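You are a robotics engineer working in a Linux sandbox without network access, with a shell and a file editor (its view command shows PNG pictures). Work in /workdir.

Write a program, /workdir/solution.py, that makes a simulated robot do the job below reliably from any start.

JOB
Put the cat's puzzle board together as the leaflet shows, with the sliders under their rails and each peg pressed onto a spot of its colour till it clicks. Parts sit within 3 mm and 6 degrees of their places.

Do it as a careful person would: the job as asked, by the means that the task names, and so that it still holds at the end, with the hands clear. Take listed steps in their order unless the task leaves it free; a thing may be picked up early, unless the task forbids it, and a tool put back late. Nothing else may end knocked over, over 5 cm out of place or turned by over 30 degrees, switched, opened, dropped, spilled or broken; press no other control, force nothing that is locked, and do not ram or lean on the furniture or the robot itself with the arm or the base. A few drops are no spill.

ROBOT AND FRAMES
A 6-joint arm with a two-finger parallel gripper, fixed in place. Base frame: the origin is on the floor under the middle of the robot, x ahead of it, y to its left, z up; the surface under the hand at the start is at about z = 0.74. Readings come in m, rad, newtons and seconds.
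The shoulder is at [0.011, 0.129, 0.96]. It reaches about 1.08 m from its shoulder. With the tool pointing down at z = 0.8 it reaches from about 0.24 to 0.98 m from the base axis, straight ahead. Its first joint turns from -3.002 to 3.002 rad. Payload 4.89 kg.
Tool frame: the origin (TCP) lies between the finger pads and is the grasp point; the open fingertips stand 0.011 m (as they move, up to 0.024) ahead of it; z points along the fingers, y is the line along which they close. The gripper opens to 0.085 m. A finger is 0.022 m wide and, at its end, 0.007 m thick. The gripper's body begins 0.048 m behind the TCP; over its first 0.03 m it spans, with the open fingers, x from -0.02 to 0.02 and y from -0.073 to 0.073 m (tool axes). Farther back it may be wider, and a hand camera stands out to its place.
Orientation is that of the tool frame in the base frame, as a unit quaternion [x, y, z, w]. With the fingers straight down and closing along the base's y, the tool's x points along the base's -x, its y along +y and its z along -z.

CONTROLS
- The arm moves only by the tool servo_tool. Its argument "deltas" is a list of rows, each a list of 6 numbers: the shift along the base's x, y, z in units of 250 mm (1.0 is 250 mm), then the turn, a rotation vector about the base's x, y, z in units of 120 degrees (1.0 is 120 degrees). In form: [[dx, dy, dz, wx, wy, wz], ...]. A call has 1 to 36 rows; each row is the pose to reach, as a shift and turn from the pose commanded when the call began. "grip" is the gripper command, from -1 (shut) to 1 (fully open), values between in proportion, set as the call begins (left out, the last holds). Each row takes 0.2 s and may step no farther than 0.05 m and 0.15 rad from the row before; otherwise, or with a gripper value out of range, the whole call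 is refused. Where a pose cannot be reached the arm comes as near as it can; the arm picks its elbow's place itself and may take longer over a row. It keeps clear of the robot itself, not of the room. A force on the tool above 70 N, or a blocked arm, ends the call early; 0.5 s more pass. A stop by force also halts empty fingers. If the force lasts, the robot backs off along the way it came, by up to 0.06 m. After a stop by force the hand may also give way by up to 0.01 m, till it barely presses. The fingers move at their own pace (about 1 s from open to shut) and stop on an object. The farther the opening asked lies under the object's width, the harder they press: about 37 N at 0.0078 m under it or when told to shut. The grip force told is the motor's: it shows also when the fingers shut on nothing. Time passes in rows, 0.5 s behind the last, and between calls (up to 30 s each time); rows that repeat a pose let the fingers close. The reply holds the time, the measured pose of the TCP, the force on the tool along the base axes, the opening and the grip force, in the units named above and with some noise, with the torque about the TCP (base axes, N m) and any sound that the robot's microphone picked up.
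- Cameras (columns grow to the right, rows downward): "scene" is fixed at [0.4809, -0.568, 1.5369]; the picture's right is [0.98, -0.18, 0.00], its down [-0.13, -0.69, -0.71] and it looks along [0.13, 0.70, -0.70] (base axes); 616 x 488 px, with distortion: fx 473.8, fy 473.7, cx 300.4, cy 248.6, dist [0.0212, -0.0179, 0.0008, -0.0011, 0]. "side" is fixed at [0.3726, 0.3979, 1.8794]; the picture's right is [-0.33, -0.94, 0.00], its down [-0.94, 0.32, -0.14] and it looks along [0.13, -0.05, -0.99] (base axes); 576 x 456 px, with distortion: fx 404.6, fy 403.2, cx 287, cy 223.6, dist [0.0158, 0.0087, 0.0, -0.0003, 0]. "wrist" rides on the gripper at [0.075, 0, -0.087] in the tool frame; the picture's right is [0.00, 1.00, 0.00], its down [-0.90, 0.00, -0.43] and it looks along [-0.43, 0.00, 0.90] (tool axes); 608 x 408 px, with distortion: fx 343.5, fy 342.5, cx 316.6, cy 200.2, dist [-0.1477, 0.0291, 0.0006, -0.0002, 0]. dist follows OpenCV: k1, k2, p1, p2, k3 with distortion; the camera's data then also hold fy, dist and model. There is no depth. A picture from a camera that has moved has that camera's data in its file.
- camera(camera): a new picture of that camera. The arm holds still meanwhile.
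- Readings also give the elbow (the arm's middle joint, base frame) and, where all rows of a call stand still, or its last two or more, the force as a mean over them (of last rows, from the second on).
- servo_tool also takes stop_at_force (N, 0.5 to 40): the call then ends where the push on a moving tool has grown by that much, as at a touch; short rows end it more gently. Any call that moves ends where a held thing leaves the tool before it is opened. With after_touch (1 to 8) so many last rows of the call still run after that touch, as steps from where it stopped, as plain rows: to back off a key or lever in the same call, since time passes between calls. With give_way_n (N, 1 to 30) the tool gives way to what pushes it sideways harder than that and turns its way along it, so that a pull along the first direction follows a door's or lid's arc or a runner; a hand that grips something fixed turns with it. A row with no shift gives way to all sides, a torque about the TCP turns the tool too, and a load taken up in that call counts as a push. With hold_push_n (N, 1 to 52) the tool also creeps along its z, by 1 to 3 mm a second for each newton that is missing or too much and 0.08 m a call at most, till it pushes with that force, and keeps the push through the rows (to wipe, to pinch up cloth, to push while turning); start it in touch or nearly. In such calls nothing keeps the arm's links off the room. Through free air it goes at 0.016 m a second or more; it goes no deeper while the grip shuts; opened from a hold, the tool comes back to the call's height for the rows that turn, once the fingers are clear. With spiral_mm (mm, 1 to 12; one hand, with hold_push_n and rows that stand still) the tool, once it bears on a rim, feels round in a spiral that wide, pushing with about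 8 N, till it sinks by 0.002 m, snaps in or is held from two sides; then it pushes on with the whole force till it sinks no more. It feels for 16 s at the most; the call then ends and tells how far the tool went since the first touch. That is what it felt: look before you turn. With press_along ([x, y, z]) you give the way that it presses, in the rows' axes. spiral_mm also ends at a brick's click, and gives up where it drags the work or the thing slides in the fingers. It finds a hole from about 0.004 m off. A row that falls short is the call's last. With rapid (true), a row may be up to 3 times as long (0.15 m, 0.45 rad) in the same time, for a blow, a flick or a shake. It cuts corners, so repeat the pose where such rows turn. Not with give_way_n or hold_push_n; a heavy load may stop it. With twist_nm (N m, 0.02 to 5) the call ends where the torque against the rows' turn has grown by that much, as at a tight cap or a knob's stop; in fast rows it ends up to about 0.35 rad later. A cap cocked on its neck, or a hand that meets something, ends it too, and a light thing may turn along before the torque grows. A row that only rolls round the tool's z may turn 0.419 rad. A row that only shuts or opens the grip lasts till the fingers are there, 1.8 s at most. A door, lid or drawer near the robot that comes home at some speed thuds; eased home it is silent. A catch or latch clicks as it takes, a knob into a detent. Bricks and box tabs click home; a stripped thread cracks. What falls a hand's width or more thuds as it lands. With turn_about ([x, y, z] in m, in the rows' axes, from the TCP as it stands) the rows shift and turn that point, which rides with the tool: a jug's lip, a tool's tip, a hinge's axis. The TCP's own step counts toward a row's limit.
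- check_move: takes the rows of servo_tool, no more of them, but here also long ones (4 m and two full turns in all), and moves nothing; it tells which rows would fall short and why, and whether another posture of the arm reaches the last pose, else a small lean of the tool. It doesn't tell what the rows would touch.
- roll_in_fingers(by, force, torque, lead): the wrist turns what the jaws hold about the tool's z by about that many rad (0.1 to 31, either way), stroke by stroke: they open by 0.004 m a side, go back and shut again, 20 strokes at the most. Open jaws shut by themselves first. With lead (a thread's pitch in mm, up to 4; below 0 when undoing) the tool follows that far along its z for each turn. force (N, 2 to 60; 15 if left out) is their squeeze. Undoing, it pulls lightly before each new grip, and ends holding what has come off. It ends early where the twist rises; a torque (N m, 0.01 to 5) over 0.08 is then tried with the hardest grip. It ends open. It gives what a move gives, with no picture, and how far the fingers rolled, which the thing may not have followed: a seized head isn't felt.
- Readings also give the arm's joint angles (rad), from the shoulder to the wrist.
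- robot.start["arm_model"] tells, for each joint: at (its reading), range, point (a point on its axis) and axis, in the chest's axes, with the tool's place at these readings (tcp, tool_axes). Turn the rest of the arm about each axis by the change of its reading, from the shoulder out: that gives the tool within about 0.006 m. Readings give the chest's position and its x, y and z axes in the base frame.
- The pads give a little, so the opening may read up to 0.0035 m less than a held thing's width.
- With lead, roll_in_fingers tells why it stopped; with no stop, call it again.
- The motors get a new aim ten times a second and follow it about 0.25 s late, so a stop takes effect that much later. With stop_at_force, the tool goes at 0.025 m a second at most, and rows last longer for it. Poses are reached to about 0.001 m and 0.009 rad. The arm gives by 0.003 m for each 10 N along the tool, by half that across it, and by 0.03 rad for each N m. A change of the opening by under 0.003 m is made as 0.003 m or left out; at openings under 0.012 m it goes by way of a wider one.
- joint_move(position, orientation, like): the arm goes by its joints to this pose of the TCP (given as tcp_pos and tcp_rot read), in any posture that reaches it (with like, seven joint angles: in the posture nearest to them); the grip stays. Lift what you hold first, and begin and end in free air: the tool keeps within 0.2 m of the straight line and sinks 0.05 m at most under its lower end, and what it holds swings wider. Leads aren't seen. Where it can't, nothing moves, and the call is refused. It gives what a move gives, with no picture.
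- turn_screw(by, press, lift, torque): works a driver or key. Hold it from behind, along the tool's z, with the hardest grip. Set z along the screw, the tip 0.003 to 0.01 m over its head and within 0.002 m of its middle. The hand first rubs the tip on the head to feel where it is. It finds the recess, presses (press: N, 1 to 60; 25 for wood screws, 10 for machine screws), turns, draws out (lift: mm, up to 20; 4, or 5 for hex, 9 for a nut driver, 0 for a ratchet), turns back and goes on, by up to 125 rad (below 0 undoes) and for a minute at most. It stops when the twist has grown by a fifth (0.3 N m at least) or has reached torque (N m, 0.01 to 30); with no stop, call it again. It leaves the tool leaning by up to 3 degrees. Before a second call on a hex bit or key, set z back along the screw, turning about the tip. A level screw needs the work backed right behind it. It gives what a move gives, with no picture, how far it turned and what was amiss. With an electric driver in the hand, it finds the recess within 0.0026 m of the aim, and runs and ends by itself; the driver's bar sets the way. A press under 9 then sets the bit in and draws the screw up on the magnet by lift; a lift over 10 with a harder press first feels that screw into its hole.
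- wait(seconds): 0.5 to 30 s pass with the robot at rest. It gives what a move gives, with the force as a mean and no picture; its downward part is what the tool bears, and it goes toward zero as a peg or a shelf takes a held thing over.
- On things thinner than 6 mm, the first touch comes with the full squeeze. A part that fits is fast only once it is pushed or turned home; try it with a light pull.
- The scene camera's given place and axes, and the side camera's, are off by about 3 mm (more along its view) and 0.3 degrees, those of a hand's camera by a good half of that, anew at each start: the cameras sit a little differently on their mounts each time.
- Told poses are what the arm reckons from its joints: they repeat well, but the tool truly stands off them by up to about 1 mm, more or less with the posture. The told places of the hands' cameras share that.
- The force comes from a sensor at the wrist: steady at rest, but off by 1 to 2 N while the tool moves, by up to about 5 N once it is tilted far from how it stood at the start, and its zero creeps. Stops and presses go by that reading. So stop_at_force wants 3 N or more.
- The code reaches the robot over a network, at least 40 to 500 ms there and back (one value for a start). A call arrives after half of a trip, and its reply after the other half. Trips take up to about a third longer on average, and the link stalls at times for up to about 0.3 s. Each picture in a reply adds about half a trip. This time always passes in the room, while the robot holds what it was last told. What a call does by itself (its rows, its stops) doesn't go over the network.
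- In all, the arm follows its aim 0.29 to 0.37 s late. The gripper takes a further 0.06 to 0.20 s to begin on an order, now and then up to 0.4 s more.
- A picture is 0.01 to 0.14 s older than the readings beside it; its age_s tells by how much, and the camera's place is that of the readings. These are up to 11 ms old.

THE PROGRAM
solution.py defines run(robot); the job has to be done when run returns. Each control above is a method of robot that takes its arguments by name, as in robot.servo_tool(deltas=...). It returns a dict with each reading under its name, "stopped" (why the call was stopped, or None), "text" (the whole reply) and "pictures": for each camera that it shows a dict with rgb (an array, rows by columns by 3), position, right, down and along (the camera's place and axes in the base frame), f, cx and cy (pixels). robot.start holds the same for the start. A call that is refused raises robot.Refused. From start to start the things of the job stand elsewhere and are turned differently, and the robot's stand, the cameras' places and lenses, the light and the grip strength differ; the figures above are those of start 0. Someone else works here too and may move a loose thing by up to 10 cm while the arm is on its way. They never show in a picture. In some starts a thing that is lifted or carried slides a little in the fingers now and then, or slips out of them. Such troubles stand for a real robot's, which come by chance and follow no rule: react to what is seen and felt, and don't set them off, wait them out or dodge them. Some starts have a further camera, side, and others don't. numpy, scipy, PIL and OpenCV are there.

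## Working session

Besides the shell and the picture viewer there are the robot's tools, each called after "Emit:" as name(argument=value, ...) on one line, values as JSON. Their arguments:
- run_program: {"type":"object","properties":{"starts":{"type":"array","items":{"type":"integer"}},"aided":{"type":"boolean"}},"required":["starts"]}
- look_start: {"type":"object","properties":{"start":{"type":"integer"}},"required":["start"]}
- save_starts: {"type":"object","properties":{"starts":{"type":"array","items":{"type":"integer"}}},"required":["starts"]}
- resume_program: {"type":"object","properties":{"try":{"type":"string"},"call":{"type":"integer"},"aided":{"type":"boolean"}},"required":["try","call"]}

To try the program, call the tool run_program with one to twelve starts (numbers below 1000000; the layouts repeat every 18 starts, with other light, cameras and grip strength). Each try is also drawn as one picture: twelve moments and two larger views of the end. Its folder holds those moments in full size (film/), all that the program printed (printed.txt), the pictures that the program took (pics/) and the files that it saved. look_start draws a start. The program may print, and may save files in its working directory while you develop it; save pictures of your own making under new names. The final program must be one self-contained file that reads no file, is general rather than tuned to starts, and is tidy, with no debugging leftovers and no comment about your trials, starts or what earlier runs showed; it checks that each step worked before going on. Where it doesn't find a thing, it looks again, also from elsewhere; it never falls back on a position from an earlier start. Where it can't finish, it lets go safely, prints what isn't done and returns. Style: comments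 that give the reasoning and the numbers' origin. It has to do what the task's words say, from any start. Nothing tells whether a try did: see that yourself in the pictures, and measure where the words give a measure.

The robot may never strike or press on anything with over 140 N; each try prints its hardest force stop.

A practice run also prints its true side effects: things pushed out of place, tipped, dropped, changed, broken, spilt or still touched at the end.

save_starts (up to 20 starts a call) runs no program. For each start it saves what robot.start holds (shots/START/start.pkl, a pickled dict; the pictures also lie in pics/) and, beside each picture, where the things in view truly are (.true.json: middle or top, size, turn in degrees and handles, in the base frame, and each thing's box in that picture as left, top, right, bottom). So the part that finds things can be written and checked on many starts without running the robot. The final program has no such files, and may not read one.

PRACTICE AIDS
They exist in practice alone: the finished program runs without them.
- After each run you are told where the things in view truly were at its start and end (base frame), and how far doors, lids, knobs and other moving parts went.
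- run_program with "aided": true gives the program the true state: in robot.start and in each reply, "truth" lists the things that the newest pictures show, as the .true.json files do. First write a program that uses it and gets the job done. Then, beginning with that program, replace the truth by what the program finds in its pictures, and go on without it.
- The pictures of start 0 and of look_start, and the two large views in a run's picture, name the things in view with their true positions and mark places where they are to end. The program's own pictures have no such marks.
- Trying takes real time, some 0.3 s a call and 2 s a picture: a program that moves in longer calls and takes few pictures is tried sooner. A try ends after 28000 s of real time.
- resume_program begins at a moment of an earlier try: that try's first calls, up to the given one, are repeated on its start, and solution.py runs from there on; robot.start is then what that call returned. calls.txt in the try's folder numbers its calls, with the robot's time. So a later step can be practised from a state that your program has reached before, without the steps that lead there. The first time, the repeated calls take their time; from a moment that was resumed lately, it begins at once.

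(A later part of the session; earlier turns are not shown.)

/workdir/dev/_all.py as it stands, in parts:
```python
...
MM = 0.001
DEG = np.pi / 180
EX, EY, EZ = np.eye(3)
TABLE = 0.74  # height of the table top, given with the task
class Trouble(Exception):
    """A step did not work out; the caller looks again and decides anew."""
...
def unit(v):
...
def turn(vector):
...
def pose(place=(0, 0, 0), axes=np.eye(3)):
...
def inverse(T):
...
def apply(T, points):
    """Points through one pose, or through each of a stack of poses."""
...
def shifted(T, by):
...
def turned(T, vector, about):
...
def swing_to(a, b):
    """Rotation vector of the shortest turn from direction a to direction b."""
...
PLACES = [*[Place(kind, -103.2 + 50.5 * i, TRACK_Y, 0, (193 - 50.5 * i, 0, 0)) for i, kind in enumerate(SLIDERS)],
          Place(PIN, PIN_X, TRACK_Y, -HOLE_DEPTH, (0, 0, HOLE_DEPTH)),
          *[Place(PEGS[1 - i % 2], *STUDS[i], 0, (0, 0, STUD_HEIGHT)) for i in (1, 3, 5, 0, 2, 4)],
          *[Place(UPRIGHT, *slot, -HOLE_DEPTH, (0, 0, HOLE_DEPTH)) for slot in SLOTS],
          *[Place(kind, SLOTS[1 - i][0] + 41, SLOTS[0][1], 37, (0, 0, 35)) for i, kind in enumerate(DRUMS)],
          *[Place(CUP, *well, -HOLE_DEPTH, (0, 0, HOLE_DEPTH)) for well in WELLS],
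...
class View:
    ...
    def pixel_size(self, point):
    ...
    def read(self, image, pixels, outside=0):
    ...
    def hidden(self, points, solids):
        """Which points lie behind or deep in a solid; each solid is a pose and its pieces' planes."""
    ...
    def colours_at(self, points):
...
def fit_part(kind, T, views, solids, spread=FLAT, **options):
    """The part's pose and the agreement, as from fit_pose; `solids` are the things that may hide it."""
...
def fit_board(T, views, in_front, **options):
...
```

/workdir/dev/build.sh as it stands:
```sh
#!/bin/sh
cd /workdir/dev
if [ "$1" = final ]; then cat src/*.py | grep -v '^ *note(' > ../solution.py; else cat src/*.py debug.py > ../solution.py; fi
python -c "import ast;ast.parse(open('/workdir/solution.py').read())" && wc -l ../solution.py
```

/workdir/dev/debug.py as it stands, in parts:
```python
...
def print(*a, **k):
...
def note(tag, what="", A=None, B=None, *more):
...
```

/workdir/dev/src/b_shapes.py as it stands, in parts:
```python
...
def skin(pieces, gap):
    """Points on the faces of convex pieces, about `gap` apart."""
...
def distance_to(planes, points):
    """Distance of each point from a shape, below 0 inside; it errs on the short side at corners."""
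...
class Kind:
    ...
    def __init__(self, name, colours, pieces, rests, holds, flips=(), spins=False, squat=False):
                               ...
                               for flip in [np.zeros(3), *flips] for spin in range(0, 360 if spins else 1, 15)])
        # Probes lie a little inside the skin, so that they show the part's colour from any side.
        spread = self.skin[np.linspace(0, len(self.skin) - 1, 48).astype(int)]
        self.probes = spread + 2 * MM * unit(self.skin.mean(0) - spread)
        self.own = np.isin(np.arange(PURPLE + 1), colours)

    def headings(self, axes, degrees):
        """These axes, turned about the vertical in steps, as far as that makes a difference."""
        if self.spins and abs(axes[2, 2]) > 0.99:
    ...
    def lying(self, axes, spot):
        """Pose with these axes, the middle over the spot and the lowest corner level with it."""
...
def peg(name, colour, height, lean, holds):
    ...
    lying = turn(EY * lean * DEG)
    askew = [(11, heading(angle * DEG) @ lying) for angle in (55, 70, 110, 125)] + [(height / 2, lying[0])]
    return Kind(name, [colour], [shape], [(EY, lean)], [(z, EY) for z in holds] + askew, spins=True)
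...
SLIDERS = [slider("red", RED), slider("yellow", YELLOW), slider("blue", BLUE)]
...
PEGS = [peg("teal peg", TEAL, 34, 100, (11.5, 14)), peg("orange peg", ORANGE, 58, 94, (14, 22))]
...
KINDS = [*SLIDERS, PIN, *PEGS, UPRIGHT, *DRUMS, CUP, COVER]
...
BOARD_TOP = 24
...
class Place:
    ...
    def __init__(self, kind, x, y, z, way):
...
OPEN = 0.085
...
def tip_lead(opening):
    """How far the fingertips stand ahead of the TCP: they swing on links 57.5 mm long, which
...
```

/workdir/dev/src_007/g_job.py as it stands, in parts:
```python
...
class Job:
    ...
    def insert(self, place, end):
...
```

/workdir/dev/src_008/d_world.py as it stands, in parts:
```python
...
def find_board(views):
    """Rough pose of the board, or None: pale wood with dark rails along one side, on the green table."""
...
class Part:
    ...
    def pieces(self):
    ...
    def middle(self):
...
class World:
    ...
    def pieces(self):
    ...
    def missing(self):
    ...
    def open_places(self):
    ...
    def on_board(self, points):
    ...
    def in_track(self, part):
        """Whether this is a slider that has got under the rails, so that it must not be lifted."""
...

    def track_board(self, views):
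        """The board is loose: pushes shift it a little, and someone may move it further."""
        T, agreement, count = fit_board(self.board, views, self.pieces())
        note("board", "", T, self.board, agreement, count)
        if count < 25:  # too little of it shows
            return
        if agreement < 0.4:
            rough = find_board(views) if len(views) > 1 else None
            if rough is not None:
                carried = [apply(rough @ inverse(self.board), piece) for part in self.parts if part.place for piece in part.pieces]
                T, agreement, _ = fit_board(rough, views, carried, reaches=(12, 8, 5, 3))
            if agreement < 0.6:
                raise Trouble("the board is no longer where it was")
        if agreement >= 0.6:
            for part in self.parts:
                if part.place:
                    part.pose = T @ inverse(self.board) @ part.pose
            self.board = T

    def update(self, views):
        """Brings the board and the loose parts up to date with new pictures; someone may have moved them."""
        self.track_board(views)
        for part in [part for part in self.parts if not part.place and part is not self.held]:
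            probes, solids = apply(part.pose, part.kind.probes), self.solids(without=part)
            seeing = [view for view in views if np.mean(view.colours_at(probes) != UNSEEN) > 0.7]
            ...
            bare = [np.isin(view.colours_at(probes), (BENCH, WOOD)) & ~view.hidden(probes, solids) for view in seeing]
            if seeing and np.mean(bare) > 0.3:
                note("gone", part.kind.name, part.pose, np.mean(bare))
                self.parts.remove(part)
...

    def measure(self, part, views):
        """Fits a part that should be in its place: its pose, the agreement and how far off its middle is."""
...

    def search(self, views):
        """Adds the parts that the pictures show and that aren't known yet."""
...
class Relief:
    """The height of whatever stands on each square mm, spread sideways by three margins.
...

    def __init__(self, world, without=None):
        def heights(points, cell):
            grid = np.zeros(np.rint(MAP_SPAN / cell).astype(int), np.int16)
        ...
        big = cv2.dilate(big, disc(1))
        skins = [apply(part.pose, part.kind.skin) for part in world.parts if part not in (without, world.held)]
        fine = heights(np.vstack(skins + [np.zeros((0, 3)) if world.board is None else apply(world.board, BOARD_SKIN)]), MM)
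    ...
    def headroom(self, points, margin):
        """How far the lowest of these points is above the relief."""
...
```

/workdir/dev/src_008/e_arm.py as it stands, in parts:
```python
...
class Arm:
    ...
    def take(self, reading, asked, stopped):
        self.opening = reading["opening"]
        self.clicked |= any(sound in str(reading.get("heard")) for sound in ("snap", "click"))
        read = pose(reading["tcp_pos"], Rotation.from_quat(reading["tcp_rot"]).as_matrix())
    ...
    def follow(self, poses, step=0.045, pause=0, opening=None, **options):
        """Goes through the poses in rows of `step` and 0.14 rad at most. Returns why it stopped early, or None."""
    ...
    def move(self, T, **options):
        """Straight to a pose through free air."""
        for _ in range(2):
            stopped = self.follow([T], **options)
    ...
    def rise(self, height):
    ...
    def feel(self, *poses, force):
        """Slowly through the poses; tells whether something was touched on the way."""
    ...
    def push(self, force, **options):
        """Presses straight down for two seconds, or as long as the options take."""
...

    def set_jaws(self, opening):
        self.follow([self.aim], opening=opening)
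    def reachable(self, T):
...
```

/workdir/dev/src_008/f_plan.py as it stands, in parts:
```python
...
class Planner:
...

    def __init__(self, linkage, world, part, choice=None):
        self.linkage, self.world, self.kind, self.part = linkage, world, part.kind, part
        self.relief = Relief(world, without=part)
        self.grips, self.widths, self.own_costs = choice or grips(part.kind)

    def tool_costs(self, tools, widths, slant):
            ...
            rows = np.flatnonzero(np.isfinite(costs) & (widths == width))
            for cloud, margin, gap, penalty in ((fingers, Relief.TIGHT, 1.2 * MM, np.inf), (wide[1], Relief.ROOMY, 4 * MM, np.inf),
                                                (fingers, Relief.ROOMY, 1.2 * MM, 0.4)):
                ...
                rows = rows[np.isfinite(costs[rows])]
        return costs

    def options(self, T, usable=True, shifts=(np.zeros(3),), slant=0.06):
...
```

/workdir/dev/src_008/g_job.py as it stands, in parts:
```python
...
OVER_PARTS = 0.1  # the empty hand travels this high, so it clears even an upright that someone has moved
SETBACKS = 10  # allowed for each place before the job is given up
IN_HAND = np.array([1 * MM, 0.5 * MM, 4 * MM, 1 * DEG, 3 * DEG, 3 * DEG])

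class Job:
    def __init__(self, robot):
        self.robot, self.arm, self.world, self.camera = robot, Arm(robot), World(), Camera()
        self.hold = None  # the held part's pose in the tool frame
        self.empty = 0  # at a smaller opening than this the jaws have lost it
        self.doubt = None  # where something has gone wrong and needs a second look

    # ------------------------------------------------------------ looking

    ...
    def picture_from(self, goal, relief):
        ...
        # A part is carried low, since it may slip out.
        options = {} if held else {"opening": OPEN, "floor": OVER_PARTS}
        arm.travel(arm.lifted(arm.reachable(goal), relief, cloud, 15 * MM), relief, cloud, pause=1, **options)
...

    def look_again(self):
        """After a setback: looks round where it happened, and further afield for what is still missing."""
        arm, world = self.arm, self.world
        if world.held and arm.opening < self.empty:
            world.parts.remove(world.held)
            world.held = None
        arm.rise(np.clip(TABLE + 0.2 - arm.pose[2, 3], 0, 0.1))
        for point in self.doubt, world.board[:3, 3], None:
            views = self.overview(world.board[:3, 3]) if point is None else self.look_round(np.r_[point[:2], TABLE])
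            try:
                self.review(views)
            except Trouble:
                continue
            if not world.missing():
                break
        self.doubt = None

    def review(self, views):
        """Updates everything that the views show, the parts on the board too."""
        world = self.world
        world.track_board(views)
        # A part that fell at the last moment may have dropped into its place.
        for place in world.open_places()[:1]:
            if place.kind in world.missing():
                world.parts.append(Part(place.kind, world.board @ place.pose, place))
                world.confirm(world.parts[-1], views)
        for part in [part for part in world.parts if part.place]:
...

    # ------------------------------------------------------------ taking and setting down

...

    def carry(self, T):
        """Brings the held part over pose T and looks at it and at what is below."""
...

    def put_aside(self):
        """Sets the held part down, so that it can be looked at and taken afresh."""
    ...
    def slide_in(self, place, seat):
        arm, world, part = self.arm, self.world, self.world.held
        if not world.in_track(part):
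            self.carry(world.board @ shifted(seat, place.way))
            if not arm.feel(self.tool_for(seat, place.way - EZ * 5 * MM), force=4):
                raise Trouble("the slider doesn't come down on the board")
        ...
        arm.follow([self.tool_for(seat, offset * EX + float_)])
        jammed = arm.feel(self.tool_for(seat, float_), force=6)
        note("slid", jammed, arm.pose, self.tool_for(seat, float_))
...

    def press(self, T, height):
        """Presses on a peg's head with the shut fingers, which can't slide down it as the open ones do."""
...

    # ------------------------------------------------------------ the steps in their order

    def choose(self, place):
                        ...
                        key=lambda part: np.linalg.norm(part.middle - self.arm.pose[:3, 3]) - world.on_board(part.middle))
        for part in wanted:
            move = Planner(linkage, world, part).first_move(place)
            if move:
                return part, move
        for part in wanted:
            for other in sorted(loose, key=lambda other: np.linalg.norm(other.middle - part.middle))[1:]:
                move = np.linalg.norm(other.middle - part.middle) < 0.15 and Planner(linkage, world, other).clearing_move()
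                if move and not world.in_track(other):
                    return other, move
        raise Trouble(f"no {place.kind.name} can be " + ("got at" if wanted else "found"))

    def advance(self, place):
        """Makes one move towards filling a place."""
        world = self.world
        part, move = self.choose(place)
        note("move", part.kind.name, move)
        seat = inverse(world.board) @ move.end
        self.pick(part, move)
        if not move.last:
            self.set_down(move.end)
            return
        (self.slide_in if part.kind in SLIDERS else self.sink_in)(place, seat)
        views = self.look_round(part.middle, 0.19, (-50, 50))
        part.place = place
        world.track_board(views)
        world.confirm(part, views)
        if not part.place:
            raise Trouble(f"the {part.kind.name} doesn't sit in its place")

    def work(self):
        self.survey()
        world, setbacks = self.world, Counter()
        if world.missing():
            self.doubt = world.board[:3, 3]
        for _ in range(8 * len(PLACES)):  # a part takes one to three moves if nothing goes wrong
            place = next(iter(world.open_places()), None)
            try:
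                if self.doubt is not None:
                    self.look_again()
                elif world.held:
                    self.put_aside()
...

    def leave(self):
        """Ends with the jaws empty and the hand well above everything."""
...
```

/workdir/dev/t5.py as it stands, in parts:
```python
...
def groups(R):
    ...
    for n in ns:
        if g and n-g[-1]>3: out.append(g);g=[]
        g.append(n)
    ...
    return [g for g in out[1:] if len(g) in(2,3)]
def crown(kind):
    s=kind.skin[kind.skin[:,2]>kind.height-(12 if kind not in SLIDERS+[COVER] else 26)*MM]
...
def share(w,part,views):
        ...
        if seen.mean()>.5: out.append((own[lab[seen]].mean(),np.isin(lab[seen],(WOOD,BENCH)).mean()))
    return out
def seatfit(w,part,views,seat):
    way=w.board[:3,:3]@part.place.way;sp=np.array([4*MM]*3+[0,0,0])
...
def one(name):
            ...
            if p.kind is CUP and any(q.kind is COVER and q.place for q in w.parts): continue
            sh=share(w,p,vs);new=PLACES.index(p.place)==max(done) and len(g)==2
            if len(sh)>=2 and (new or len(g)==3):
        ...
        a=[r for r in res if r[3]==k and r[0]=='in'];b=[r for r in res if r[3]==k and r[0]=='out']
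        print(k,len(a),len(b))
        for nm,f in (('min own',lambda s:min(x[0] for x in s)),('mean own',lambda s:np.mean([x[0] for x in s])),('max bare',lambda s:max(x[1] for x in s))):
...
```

```bash
cd /workdir/dev; grep -E "^  (19[5-9]|20[0-7]) " ../runs/008_start11/printed.txt | cut -c1-420; grep -E "^  (52[4-7]) " ../runs/008_start1/printed.txt | cut -c1-420;  grep -E "^  (57[1-3]) " ../runs/008_start0/printed.txt | cut -c1-420
```

```text
  195 t=343.8 rows 7 {'stop_at_force': 6} p=[842.8  76.  806.1] F=[-0.4, 0.0, 0.6] o=21.6/37.0 stopped in row 5: the force on the tool changed by as much as was asked; the commanded pose now lies on the row's line, as far along as the tool got
  196 t=354.6 rows 10 {'hold_push_n': 15, 'spiral_mm': 3} p=[845.9  75.6 800.4] F=[-0.5, 0.8, 1.6] o=21.6/36.8 mean force: [-1.29, -0.35, 8.47] | the tool went since the first touch: [0.0031, -0.0006, -0.0044] | stopped in row 10: it sank and bears again, or is held from two sides; the commanded pose is now the measured one
  197 t=356.1 rows 4 {'stop_at_force': 40} p=[846.6  75.6 797.4] F=[-6.7, 1.1, 25.8] o=21.6/36.6 
  198 t=357.1 rows 1  p=[846.7  75.6 797.4] F=[-6.4, 1.2, 25.8] o=21.6/36.3 
  199 t=359.2 rows 1 {'grip': -0.21} p=[846.6  75.6 797.3] F=[-0.2, 0.5, 0.4] o=33.3/0.0 mean force: [-0.06, 0.48, 0.68]
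  200 t=360.3 rows 2  p=[846.1  75.6 809.6] F=[-0.1, 0.2, 0.0] o=33.3/0.1 
  201 t=361.2 rows 1  p=[846.3  75.6 822.1] F=[-0.1, 0.4, 0.1] o=33.3/0.1 
  202 t=362.1 rows 1  p=[843.2  76.7 847.3] F=[-0.1, 0.3, -0.1] o=33.3/0.0 
  203 t=363.6 rows 1 {'grip': -1.0} p=[843.3  76.6 847.1] F=[0.0, 0.0, -0.1] o=0.0/27.3 mean force: [-0.17, 0.25, -0.08]
  204 t=365.5 rows 6 {'stop_at_force': 6} p=[842.7  76.8 827.1] F=[-0.2, 0.5, 0.6] o=0.0/26.7 stopped in row 6: the force on the tool changed by as much as was asked; the commanded pose now lies on the row's line, as far along as the tool got
  205 t=368.2 rows 10 {'hold_push_n': 52} p=[843.1  77.  821.6] F=[-9.5, 2.2, 51.6] o=0.0/26.7 mean force: [-6.38, 1.49, 37.61] | heard: snap
  206 t=369.4 rows 2  p=[842.7  77.1 821.9] F=[-1.2, 0.6, 6.9] o=0.0/26.5 
  207 t=370.5 rows 2  p=[842.3  77.2 843.4] F=[0.0, 0.3, 0.0] o=0.0/27.0 
  524 t=925.0 rows 10 {'hold_push_n': 10, 'spiral_mm': 3} p=[872.8 230.4 824.2] F=[-2.7, -0.7, 7.2] o=14.0/43.6 mean force: [-1.18, 0.53, 7.53] | the tool went since the first touch: [-0.001, 0.0, -0.0009]
  525 t=926.7 rows 5  p=[872.8 230.4 921.3] F=[0.1, 0.8, -0.7] o=14.0/43.8 
  526 t=927.6 rows 1  p=[872.6 230.6 924.1] F=[-0.5, 1.0, -0.4] o=14.0/43.5 
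  527 t=931.0 rows 13  p=[866.7 293.1 941.4] F=[0.2, 0.5, -0.3] o=14.0/43.7 
  571 t=1179.5 rows 10 {'hold_push_n': 10, 'spiral_mm': 3} p=[682.4 389.4 797.9] F=[0.4, -0.2, 0.5] o=44.9/17.0 mean force: [1.95, -1.29, 6.43] | the tool went since the first touch: [0.0039, 0.0022, -0.0151] | stopped in row 10: it sank and bears again, or is held from two sides; the commanded pose is now the measured one
  572 t=1181.0 rows 1 {'grip': 0.34} p=[682.5 389.4 797.9] F=[0.3, -0.5, 0.2] o=57.1/0.1 mean force: [0.3, -0.31, 0.24]
  573 t=1182.4 rows 2  p=[682.3 389.4 823.1] F=[-0.1, -0.6, -1.3] o=57.1/0.1 
```

```bash
cd /workdir/dev; python - <<'E'
def sub(p,a,b,n=1):
    s=open(p).read();assert s.count(a)>=1,(p,a[:60]);assert n!=1 or s.count(a)==1,(p,a[:60],s.count(a));open(p,'w').write(s.replace(a,b))
def between(p,a,b,new):
    s=open(p).read();i=s.index(a);j=s.index(b,i);open(p,'w').write(s[:i]+new+s[j:])
p='src/b_shapes.py'
between(p,"        # Probes lie a little","        self.own =",'''        # Probes lie a little inside the skin, so that they show the part's colour from any side.
        # Those of the crown lie on what faces up, where the board's colour isn't reflected.
        spread, top = (points[np.linspace(0, len(points) - 1, 48).astype(int)] for points in
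                       (self.skin, self.skin[distance_to(self.planes, self.skin + EZ * 3 * MM) > 1.5 * MM]))
        self.probes = spread + 2 * MM * unit(self.skin.mean(0) - spread)
        self.crown = top + 2 * MM * unit(top.mean(0) - top)
''')
sub(p,"for angle in (55, 70, 110, 125)]","for angle in (42, 55, 70, 110, 125, 138)]")

p='src/d_world.py'
between(p,"    def track_board(self, views):","        for part in [part for part in self.parts if not part.place and",'''    def track_board(self, views):
        """Fits the board to views of it. It is loose: pushes shift it a little, and someone may move it further."""
        T, agreement, count = fit_board(self.board, views, self.pieces())
        note("board", "", T, self.board, agreement, count)
        if agreement < 0.6 and len(views) > 1:
            for rough in self.board, find_board(views):
                if rough is not None and agreement < 0.6:
                    carried = [apply(rough @ inverse(self.board), piece)
                               for part in self.parts if part.place for piece in part.pieces]
                    T, agreement, _ = fit_board(rough, views, carried, reaches=(14, 8, 5, 3))
        if agreement >= 0.6:
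            for part in self.parts:
                if part.place:
                    part.pose = T @ inverse(self.board) @ part.pose
            self.board = T
        elif count >= 40:  # with fewer edge points, too little of it shows to tell
            raise Trouble("the board is no longer where it was")

    def update(self, views):
        """Brings the loose parts up to date with new pictures; someone may have moved them."""
        _, agreement, count = fit_board(self.board, views, self.pieces())
        if agreement < 0.4 and count >= 100:  # a glimpse from afar can only tell of a gross move
            raise Trouble("the board is no longer where it was")
''')
sub(p,'''            if seeing and np.mean(bare) > 0.3:
                note("gone", part.kind.name, part.pose, np.mean(bare))''','''            sunk = self.on_board(part.middle) and part.middle[2] < TABLE + BOARD_TOP * MM
            if sunk or (seeing and np.mean(bare) > 0.3):
                note("gone", part.kind.name, part.pose, np.mean(bare or 0))''')
between(p,"    def measure(self, part, views):","    def search(self, views):",'''    def presence(self, part, views):
        """The share of a part's crown that shows its colour, or None unless two near views have it in sight."""
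        crown, solids, own = apply(part.pose, part.kind.crown), self.solids(without=part), part.kind.own
        found = []
        for view in views:
            labels = view.colours_at(crown)[~view.hidden(crown, solids)]
            labels = labels[own[labels] | ~np.isin(labels, (UNSEEN, BLACK))]  # deep shade tells nothing
            if len(labels) > 0.4 * len(crown):
                found.append(own[labels].mean())
        note("presence " + part.kind.name, np.round(np.array(found) * 100))
        return np.mean(found) if len(found) > 1 else None

    def stand_off(self, part, views):
        """Where a part that is at its place really is, and whether that is out of its seat.

        In a hole or track it can't tilt much, so the fit only shifts it, starting both from the seat
        and from where it would be stuck. A drum also rolls; it would be stuck on the 12 mm high horns.
        """
        kind, seat = part.kind, Part(part.kind, self.board @ part.place.pose)
        way = self.board[:3, :3] @ unit(part.place.way)
        stuck = 6 * MM if kind in SLIDERS else 12 * MM if kind in DRUMS else part.place.way[2]
        spread = np.array([4 * MM, 4 * MM, 4 * MM * (kind not in SLIDERS), 10 * DEG * (kind in DRUMS), 0, 0])
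        starts = [shifted(turned(seat.pose, seat.pose[:3, 0] * roll * DEG, seat.middle), way * out)
                  for roll in ((0, 20, 40) if kind in DRUMS else (0,)) for out in (0, stuck)]
        T, agreement = max((fit_part(kind, T, views, self.solids(without=part), spread, axes=self.board[:3, :3])
                            for T in starts), key=lambda fit: fit[1])
        out = (apply(T, kind.middle) - seat.middle) @ way
        note("judge", kind.name, inverse(self.board) @ T, inverse(self.board) @ seat.pose, agreement, out / MM)
        return T, agreement > 0.35 and (abs(out) if kind in SLIDERS else out) > stuck / 2

    def check_seat(self, part, views, needed=0.45):
        """Takes a part off its place if near views show that it is gone (its presence is under `needed`) or
        stands out. Tells whether they showed it there. A peg's click says more about its seat than a picture."""
        views = [view for view in views if view.pixel_size(part.middle) < 1.2 * MM]
        presence = self.presence(part, views)
        if presence is None:
            return False
        if presence < needed:
            part.place = None
            self.parts.remove(part)
            return False
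        if part.kind not in PEGS:
            T, out = self.stand_off(part, views)
            if out:
                part.place, part.pose = None, T
        return True

    def review_board(self, views):
        """Checks the board and all that sits in it."""
        self.track_board(views)
        for part in [part for part in self.parts if part.place]:
            self.check_seat(part, views)
        # A part that fell at the last moment may have dropped into its place; a peg still has to be pressed.
        for place in self.open_places():
            part = Part(place.kind, self.board @ place.pose, place)
            vacant = all(np.linalg.norm(other.middle - part.middle) > 12 * MM for other in self.parts)
            if vacant and place.kind in self.missing():
                self.parts.append(part)
                if not self.check_seat(part, views, needed=0.7):
                    self.parts = [other for other in self.parts if other is not part]
                elif part.kind in PEGS:
                    part.place = None

''')
sub(p,'''    def __init__(self, world, without=None):
        def heights''','''    def __init__(self, world, without=()):
        def heights''')
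sub(p,"if part not in (without, world.held)]","if part not in (*without, world.held)]")

p='src/e_arm.py'
sub(p,'''        self.opening = reading["opening"]
''','''        self.opening, self.load = reading["opening"], reading["ft_force"][2]
''')
sub(p,'''        """Straight to a pose through free air."""
        for _ in range(2):''','''        """Straight to a pose through free air. After a push the robot's aim lies deeper than the tool
        got, so the first tries may fall short."""
        for _ in range(4):''')
sub(p,'''    def set_jaws(self, opening):''','''    def is_caught(self):
        """Whether what the jaws hold is down in a hole: raised off its seat, it can't go sideways.
        The loose board, at about 1 kg, stands the 4 N that tell."""
        self.follow([shifted(self.aim, EZ * (2.5 + 0.4 * max(self.load, 0)) * MM)])  # the arm gives under the load
        start = self.aim
        caught = self.feel(shifted(start, start[:3, 1] * 5 * MM), force=4)
        self.follow([start])
        return caught

    def set_jaws(self, opening):''')

p='src/f_plan.py'
sub(p,'''    def __init__(self, linkage, world, part, choice=None):
        self.linkage, self.world, self.kind, self.part = linkage, world, part.kind, part
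        self.relief = Relief(world, without=part)
''','''    def __init__(self, linkage, world, part, choice=None, without=()):
        """choice: the only grips to consider, as from grips(); without: parts to leave out of account."""
        self.linkage, self.world, self.kind, self.part = linkage, world, part.kind, part
        self.relief = Relief(world, without=[part, *without])
''')
between(p,"            for cloud, margin, gap, penalty in","        return costs\n",'''            room = self.relief.headroom(apply(tools[rows], fingers), Relief.TIGHT)
            # The fingers feel their way down, so at a pinch they may graze the table.
            costs[rows] += np.select([room < 0, room < 1.2 * MM], [np.inf, 1.5])
            for cloud, gap, penalty in (wide[1], 4 * MM, np.inf), (fingers, 1.2 * MM, 0.4):
                rows = rows[np.isfinite(costs[rows])]
                costs[rows[self.relief.headroom(apply(tools[rows], cloud), Relief.ROOMY) < gap]] += penalty
''')

p='src/g_job.py'
between(p,"SETBACKS = ","\n\nclass Job",'''CARRY_GAP = 32 * MM  # a part may slide down by a pad's width (22 mm) in the jaws before it falls out
ROUNDS = 25  # moves and second looks allowed for each place; without setbacks it takes one to three
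''')
sub(p,'''        options = {} if held else {"opening": OPEN, "floor": OVER_PARTS}''','''        options = {"gap": CARRY_GAP} if held else {"opening": OPEN, "floor": OVER_PARTS}''')
between(p,"    def look_again(self):","    # ------------------------------------------------------------ taking",'''    def look_again(self):
        """After a setback: looks at the board, frees the hand, looks round where it happened and, for what
        is still missing, further afield. Each time the camera stands a little differently."""
        arm, world = self.arm, self.world
        self.looks += 1
        swing = np.sin(2.4 * self.looks)  # steps by the golden angle never repeat
        rolls = np.array([-85, 0, 85]) + 25 * swing
        if world.held and arm.opening < self.empty:
            world.parts.remove(world.held)
            world.held = None
        arm.rise(np.clip(TABLE + 0.2 - arm.pose[2, 3], 0, 0.1))
        try:
            world.review_board(self.look_round(world.board[:3, 3], rolls=rolls))
        except Trouble:
            world.review_board(self.overview(world.board[:3, 3]))
        if world.held:
            self.put_aside()
        views = self.look_round(np.r_[self.doubt[:2], TABLE], rolls=rolls)
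        if world.on_board(self.doubt):
            world.review_board(views)
        world.update(views)
        if world.missing():
            world.update(self.overview(world.board[:3, 3] + (0.05 * swing, 0.15 * swing, 0)))
        self.doubt = None

''')
sub(p,'''        self.doubt = None  # where something has gone wrong and needs a second look
''','''        self.doubt = None  # where something has gone wrong and needs a second look
        self.looks = 0  # second looks so far
''')
sub(p,"Relief(world, without=part)","Relief(world, without=[part])")
between(p,"    def carry(self, T):","    def put_aside(self):",'''    def draw_off_board(self):
        """Lifts the held part the first bit by feel: were it fast, the whole board would come with it."""
        arm, world, part = self.arm, self.world, self.world.held
        start = arm.aim
        if arm.feel(shifted(start, EZ * 20 * MM), force=4):
            arm.move(start)
            self.let_go(next((place for place in world.open_places() if part.kind in PEGS and place.kind is part.kind and
                              np.linalg.norm((world.board @ place.pose - part.pose)[:3, 3]) < 8 * MM), None))
            raise Trouble(f"the {part.kind.name} is fast to the board")

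    def carry(self, T):
        """Brings the held part over pose T and looks at what is below."""
        arm, world, part = self.arm, self.world, self.world.held
        view = self.picture_from(shifted(T @ inverse(self.hold), EZ * HOVER), Relief(world))
        if arm.opening < self.empty:
            raise Trouble(f"the {part.kind.name} has slipped out")
        if world.on_board(T[:3, 3]):
            world.track_board([view])
        world.update([view])

    def let_go(self, place=None):
        """Opens the jaws and rises; the part stays where they held it, or in a place."""
        arm, world, part = self.arm, self.world, self.world.held
        part.pose, part.place = world.board @ place.pose if place else arm.pose @ self.hold, place
        world.held = None
        arm.set_jaws(min(arm.opening + PLAY + 2 * MM, OPEN))
        arm.rise(25 * MM)

    def set_down(self, T):
        arm, part = self.arm, self.world.held
        self.carry(T)
        if Relief(self.world).headroom(apply(T, part.kind.skin), Relief.TIGHT) < -2 * MM:
            raise Trouble("the free spot has been taken")
        # However the part may have shifted in the jaws, it or the fingers touch the table before they open.
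        tool = T @ inverse(self.hold)
        room = apply(tool, hand_cloud(arm.opening))[:, 2].min() - TABLE
        arm.feel(shifted(tool, -EZ * (room + 4 * MM)), force=5)
        note("down", "", arm.pose, tool)
        self.let_go()
        part.pose = T
        if part.kind.squat and T[2, 2] > 0.7:
            part.pose = part.kind.lying(turn(swing_to(T[:3, 2], EZ)) @ T[:3, :3], np.r_[part.middle[:2], TABLE])

''')
between(p,"        jammed = arm.feel(","    def press(self",'''        goal = self.tool_for(seat, float_)
        arm.feel(goal, force=6)
        note("slid", "", arm.pose, goal)
        self.let_go(place if np.linalg.norm(arm.pose[:3, 3] - goal[:3, 3]) < 2.5 * MM else None)

    def lower(self, place, seat):
        """Lowers the held part onto its place till it bears on something. Returns the tool's pose for its seat."""
        self.carry(self.world.board @ shifted(seat, place.way))
        home = self.tool_for(seat, 0 * EZ)
        self.arm.move(self.tool_for(seat, place.way + EZ * HOVER))
        self.arm.clicked = False
        if not self.arm.feel(shifted(home, -EZ * 10 * MM), force=6):
            raise Trouble(f"the {place.kind.name} meets nothing at its place")
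        note("touch", "", self.arm.pose, home)
        return home

    def spiral(self, force):
        """Feels round for the way in; tells whether the robot felt the part sink."""
        outcome = self.arm.push(force, spiral_mm=3) or ""
        if self.arm.opening < self.empty:
            raise Trouble(f"the {self.world.held.kind.name} has slipped out")
        return "sank" in outcome

    def sink_in(self, place, seat):
        arm = self.arm
        home = self.lower(place, seat)[2, 3]
        first, depth = arm.pose[2, 3], place.way[2]
        if first > home + 2.5 * MM:
            # It stands on the rim, or it has slid down in the jaws and is in already.
            self.spiral(10)
            note("pushed", round((arm.pose[2, 3] - home) / MM, 1))
            last = arm.pose[2, 3]
            if not (last < home + max(depth - 8 * MM, 3 * MM) or first - last > 0.6 * depth or arm.is_caught()):
                raise Trouble(f"the {place.kind.name} doesn't find its way in")
        self.let_go(place)

    def snap_on(self, place, seat):
        arm, peg = self.arm, self.world.held
        home = self.lower(place, seat)
        if not (arm.clicked or self.spiral(15) or arm.clicked):
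            raise Trouble(f"the {peg.kind.name} doesn't find its stud")
        note("pushed", "", arm.pose, home)
        if not arm.clicked:
            # Aiming 12 mm too deep makes some 30 N; beyond that the peg only slides in the jaws.
            arm.feel(shifted(arm.aim, EZ * (home[2, 3] - arm.aim[2, 3] - 12 * MM)), force=40)
            note("pressed", arm.clicked, arm.pose, home)
        if arm.clicked:
            self.let_go(place)
        else:
            self.let_go()
            peg.pose = self.world.board @ place.pose
            self.press(peg, place)

''')
between(p,"    def press(self","    # ------------------------------------------------------------ the steps",'''    def press(self, peg, place):
        """Presses on a peg's head with the shut fingers, which can't slide down it as the open ones do."""
        arm = self.arm
        axes = arm.aim[:3, :3]
        tool = pose(apply(peg.pose, EZ * peg.kind.height) - axes[:, 2] * tip_lead(0), axes)
        arm.move(shifted(tool, EZ * 25 * MM))
        arm.set_jaws(0)
        arm.feel(shifted(tool, -EZ * 5 * MM), force=6)
        note("head", "", arm.pose, tool)
        if arm.pose[2, 3] > tool[2, 3] - 2 * MM:  # any lower, and there is no peg under them
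            arm.push(52)  # the most that the robot holds; a push fit may take 45 N
        note("head pressed", arm.clicked, arm.pose, tool)
        peg.place = place if arm.clicked else None
        arm.rise(25 * MM)

''')
between(p,"        for part in wanted:\n            for other in sorted","    def leave(self):",'''        for part in wanted:
            ends = np.array([part.middle, (world.board @ place.pose)[:3, 3]])
            gaps = {other: np.linalg.norm(other.middle - ends, axis=1).min()
                    for other in loose if other is not part and not world.in_track(other)}
            others = sorted((other for other in gaps if gaps[other] < 0.15), key=gaps.get)
            # The nearest few whose absence opens a route; the last of them is certainly in the way.
            count = next((n for n in range(1, len(others) + 1)
                          if Planner(linkage, world, part, without=others[:n]).first_move(place)), 0)
            for other in others[:count][::-1]:
                move = Planner(linkage, world, other).clearing_move()
                if move:
                    return other, move
        raise Trouble(f"no {place.kind.name} can be " + ("got at" if wanted else "found"))

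    def advance(self, place):
        """Makes one move towards filling a place."""
        world = self.world
        part, move = self.choose(place)
        note("move", part.kind.name, move)
        seat = inverse(world.board) @ move.end
        self.pick(part, move)
        if world.on_board(part.middle) and not (move.last and world.in_track(part)):
            self.draw_off_board()
        if not move.last:
            self.set_down(move.end)
            return
        (self.slide_in if part.kind in SLIDERS else self.snap_on if part.kind in PEGS else self.sink_in)(place, seat)
        views = self.look_round(part.middle, 0.19, (-50, 50))
        world.track_board(views)
        if part.place:
            world.check_seat(part, views)
        if not part.place:
            raise Trouble(f"the {part.kind.name} doesn't sit in its place")

    def work(self):
        self.survey()
        world, rounds = self.world, Counter()
        if world.missing():
            self.doubt = world.board[:3, 3]
        while True:
            place = next(iter(world.open_places()), None)
            rounds[place] += 1
            if rounds[place] > ROUNDS:
                raise Trouble("too many setbacks")
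            try:
                if self.doubt is not None:
                    self.look_again()
                elif place:
                    self.advance(place)
                else:
                    world.review_board(self.look_round(world.board[:3, 3], 0.3))
                    if not world.open_places():
                        return
                    self.doubt = world.board[:3, 3]
            except Trouble as why:
                print("Setback:", why)
                if self.doubt is None:
                    self.doubt = self.arm.pose[:3, 3]

''')
E
sed -i 's/#  *\(TRUE\) held/# TRUE held/' debug.py; ./build.sh; sed -n '/def pick/,/def draw_off/p' src/g_job.py | head -5; python - <<'E'
import sys;sys.path.insert(0,'/workdir/dev')
from lib import *
for k in KINDS: print(k.name,len(k.crown),np.round(k.crown[:,2].min()*1000),np.round(k.crown[:,2].max()*1000),len(grips(k)[0]))
E
```

```text
1742 ../solution.py
    def pick(self, part, move):
        arm, world = self.arm, self.world
        part.pose = move.start
        tool = part.pose @ move.grip
        world.update([self.picture_from(shifted(tool, -BACK * tool[:3, 2]), Relief(world))])
red slider 48 5.0 24.0 2738
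yellow slider 48 5.0 24.0 2738
blue slider 48 5.0 24.0 2738
stop pin 48 41.0 42.0 436
teal peg 48 30.0 33.0 766
orange peg 48 54.0 57.0 724
upright 48 72.0 84.0 1086
purple drum 48 20.0 38.0 488
green drum 48 20.0 38.0 488
cup 48 36.0 36.0 294
cover 48 10.0 28.0 210
```

```bash
cd /workdir/dev; cat > ed.py <<'E'
def sub(p,a,b,n=1):
    p='/workdir/dev/src/'+p
    s=open(p).read();assert s.count(a)>=1,(p,a[:60]);assert n!=1 or s.count(a)==1,(p,a[:60],s.count(a));open(p,'w').write(s.replace(a,b))
def between(p,a,b,new):
    p='/workdir/dev/src/'+p
    s=open(p).read();i=s.index(a);j=s.index(b,i);open(p,'w').write(s[:i]+new+s[j:])
E
python - <<'E'
from ed import *
p='g_job.py'
sub(p,'''                if self.doubt is None:
                    self.doubt = self.arm.pose[:3, 3]
''','''                self.doubt = self.arm.pose[:3, 3]
''')
sub(p,'''        """Feels round for the way in; tells whether the robot felt the part sink."""''','''        """Feels round for the way in; tells whether the part was felt to sink or heard to click."""''')
sub(p,'''        return "sank" in outcome
''','''        return "sank" in outcome or self.arm.clicked
''')
sub(p,'''        if not (arm.clicked or self.spiral(15) or arm.clicked):''','''        if not (arm.clicked or self.spiral(15) or arm.pose[2, 3] < home[2, 3] + 0.6 * place.way[2]):''')
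sub(p,'''        if world.on_board(part.middle) and not (move.last and world.in_track(part)):
            self.draw_off_board()
''','''        if not world.in_track(part):
            self.draw_off_board()
''')
sub(p,'''        """Lifts the held part the first bit by feel: were it fast, the whole board would come with it."""
        arm, world, part = self.arm, self.world, self.world.held
        start = arm.aim
        if arm.feel(shifted(start, EZ * 20 * MM), force=4):
''','''        """Over the board, lifts the held part the first bit by feel: were it fast, the board would come with it."""
        arm, world, part = self.arm, self.world, self.world.held
        part.pose = arm.pose @ self.hold
        if not world.on_board(part.middle):
            return
        arm.ease()
        start = arm.aim
        if arm.feel(arm.reachable(shifted(start, EZ * 20 * MM)), force=4):
''')
sub(p,'''            world.held = None
        arm.rise(np.clip(''','''            world.held = None
        if world.held:
            self.draw_off_board()
        arm.rise(np.clip(''')
p='e_arm.py'
between(p,"    def is_caught(self):","        start = self.aim\n        caught",'''    def ease(self, rise=0):
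        """Takes a push off, and rises that much further. Under a push the robot's aim lies deeper than
        the tool, by some 0.4 mm a newton."""
        if rise or self.load > 4:
            self.follow([shifted(self.aim, EZ * (rise + 0.4 * MM * max(self.load, 0)))])

    def is_caught(self):
        """Whether what the jaws hold is down in a hole: raised off its seat, it can't go sideways.
        The loose board, at about 1 kg, stands the 4 N that tell."""
        self.ease(2.5 * MM)
''')
E
./build.sh
python - <<'E'
s=open('/workdir/dev/t5.py').read()
i=s.index('def crown');j=s.index('def one')
s=s[:i]+s[j:]
i=s.index("            sh=share(w,p,vs);new");j=s.index("    return out\nif __name__")
s=s[:i]+'''            pr=w.presence(p,vs)
            if pr is not None: out.append(('in',name[9:],g[-1],p.kind.name.split()[-1],pr,p.kind not in PEGS and w.stand_off(p,vs)[1]))
        for pl in w.open_places():
            if PLACES.index(pl)<=max(done,default=-1)+1: continue
            p=Part(pl.kind,T@pl.pose,pl);vs=[v for v in views if v.pixel_size(p.middle)<1.2*MM];pr=w.presence(p,vs)
            if pr is not None: out.append(('out',name[9:],g[-1],p.kind.name.split()[-1],pr))
'''+s[j:s.index("        print(k,len(a),len(b))")]+'''        print(k,len(a),len(b),'in',P([r[4] for r in a],[0,5,50]),'out',P([r[4] for r in b],[50,95,100]),'false out',[r[1:3] for r in a if r[5]])
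'''
s=s.replace("n-g[-1]>3","n-g[-1]>2")
open('/workdir/dev/t6.py','w').write(s)
E
time python t6.py 008
```

```text
1753 ../solution.py
slider 256 16 in [0.83, 0.91, 0.99] out [0.0, 0.0, 0.0] false out []
pin 65 17 in [0.92, 0.96, 1.0] out [0.0, 0.0, 0.0] false out []
peg 312 257 in [0.85, 0.99, 1.0] out [0.0, 0.08, 0.35] false out []
upright 70 122 in [0.76, 0.83, 0.94] out [0.0, 0.26, 0.45] false out []
drum 23 127 in [0.88, 0.92, 0.96] out [0.0, 0.0, 0.0] false out []
cup 13 125 in [1.0, 1.0, 1.0] out [0.0, 0.0, 0.0] false out []
cover 5 125 in [1.0, 1.0, 1.0] out [0.22, 0.37, 0.42] false out []
real	0m27.376s
user	0m52.162s
sys	0m0.345s
```

```bash
cd /workdir/dev; python - <<'E'
from ed import *
sub('d_world.py',"needed=0.45","needed=0.55")
E
./build.sh; cat rep.py
```

```text
1753 ../solution.py
import os,sys,glob,re
for d in sorted(glob.glob(f'/workdir/runs/{sys.argv[1]}_start*'),key=lambda d:int(d.split('start')[1])):
    L=[l for f in ('/trace.txt','/printed.txt') if os.path.exists(d+f) for l in open(d+f).read().splitlines()]
    ts=[l for l in L if ' t=' in l]
    print('##',d.split('/')[-1],'moves',sum(l.startswith('==') for l in L),re.search(r't=\S+',ts[-1])[0] if ts else '', 'snaps',sum('heard: snap' in l for l in L),'heads',sum('# head pressed' in l for l in L))
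    cur='';n='';last=None
    for l in L:
        if l.startswith('=='): cur=l.split(' t=')[0][3:]
        m=re.match(r'  (\d+) ',l)
        if m: n=m[1]
        if l.startswith(('Setback','Stopped','Not put','The puzzle','Trace','  REFUSED')) or 'Error' in l: 
            if (cur,l)!=last: print('   ',n,cur,'|',l[:150].replace('Setback: ',''))
            last=(cur,l)
```

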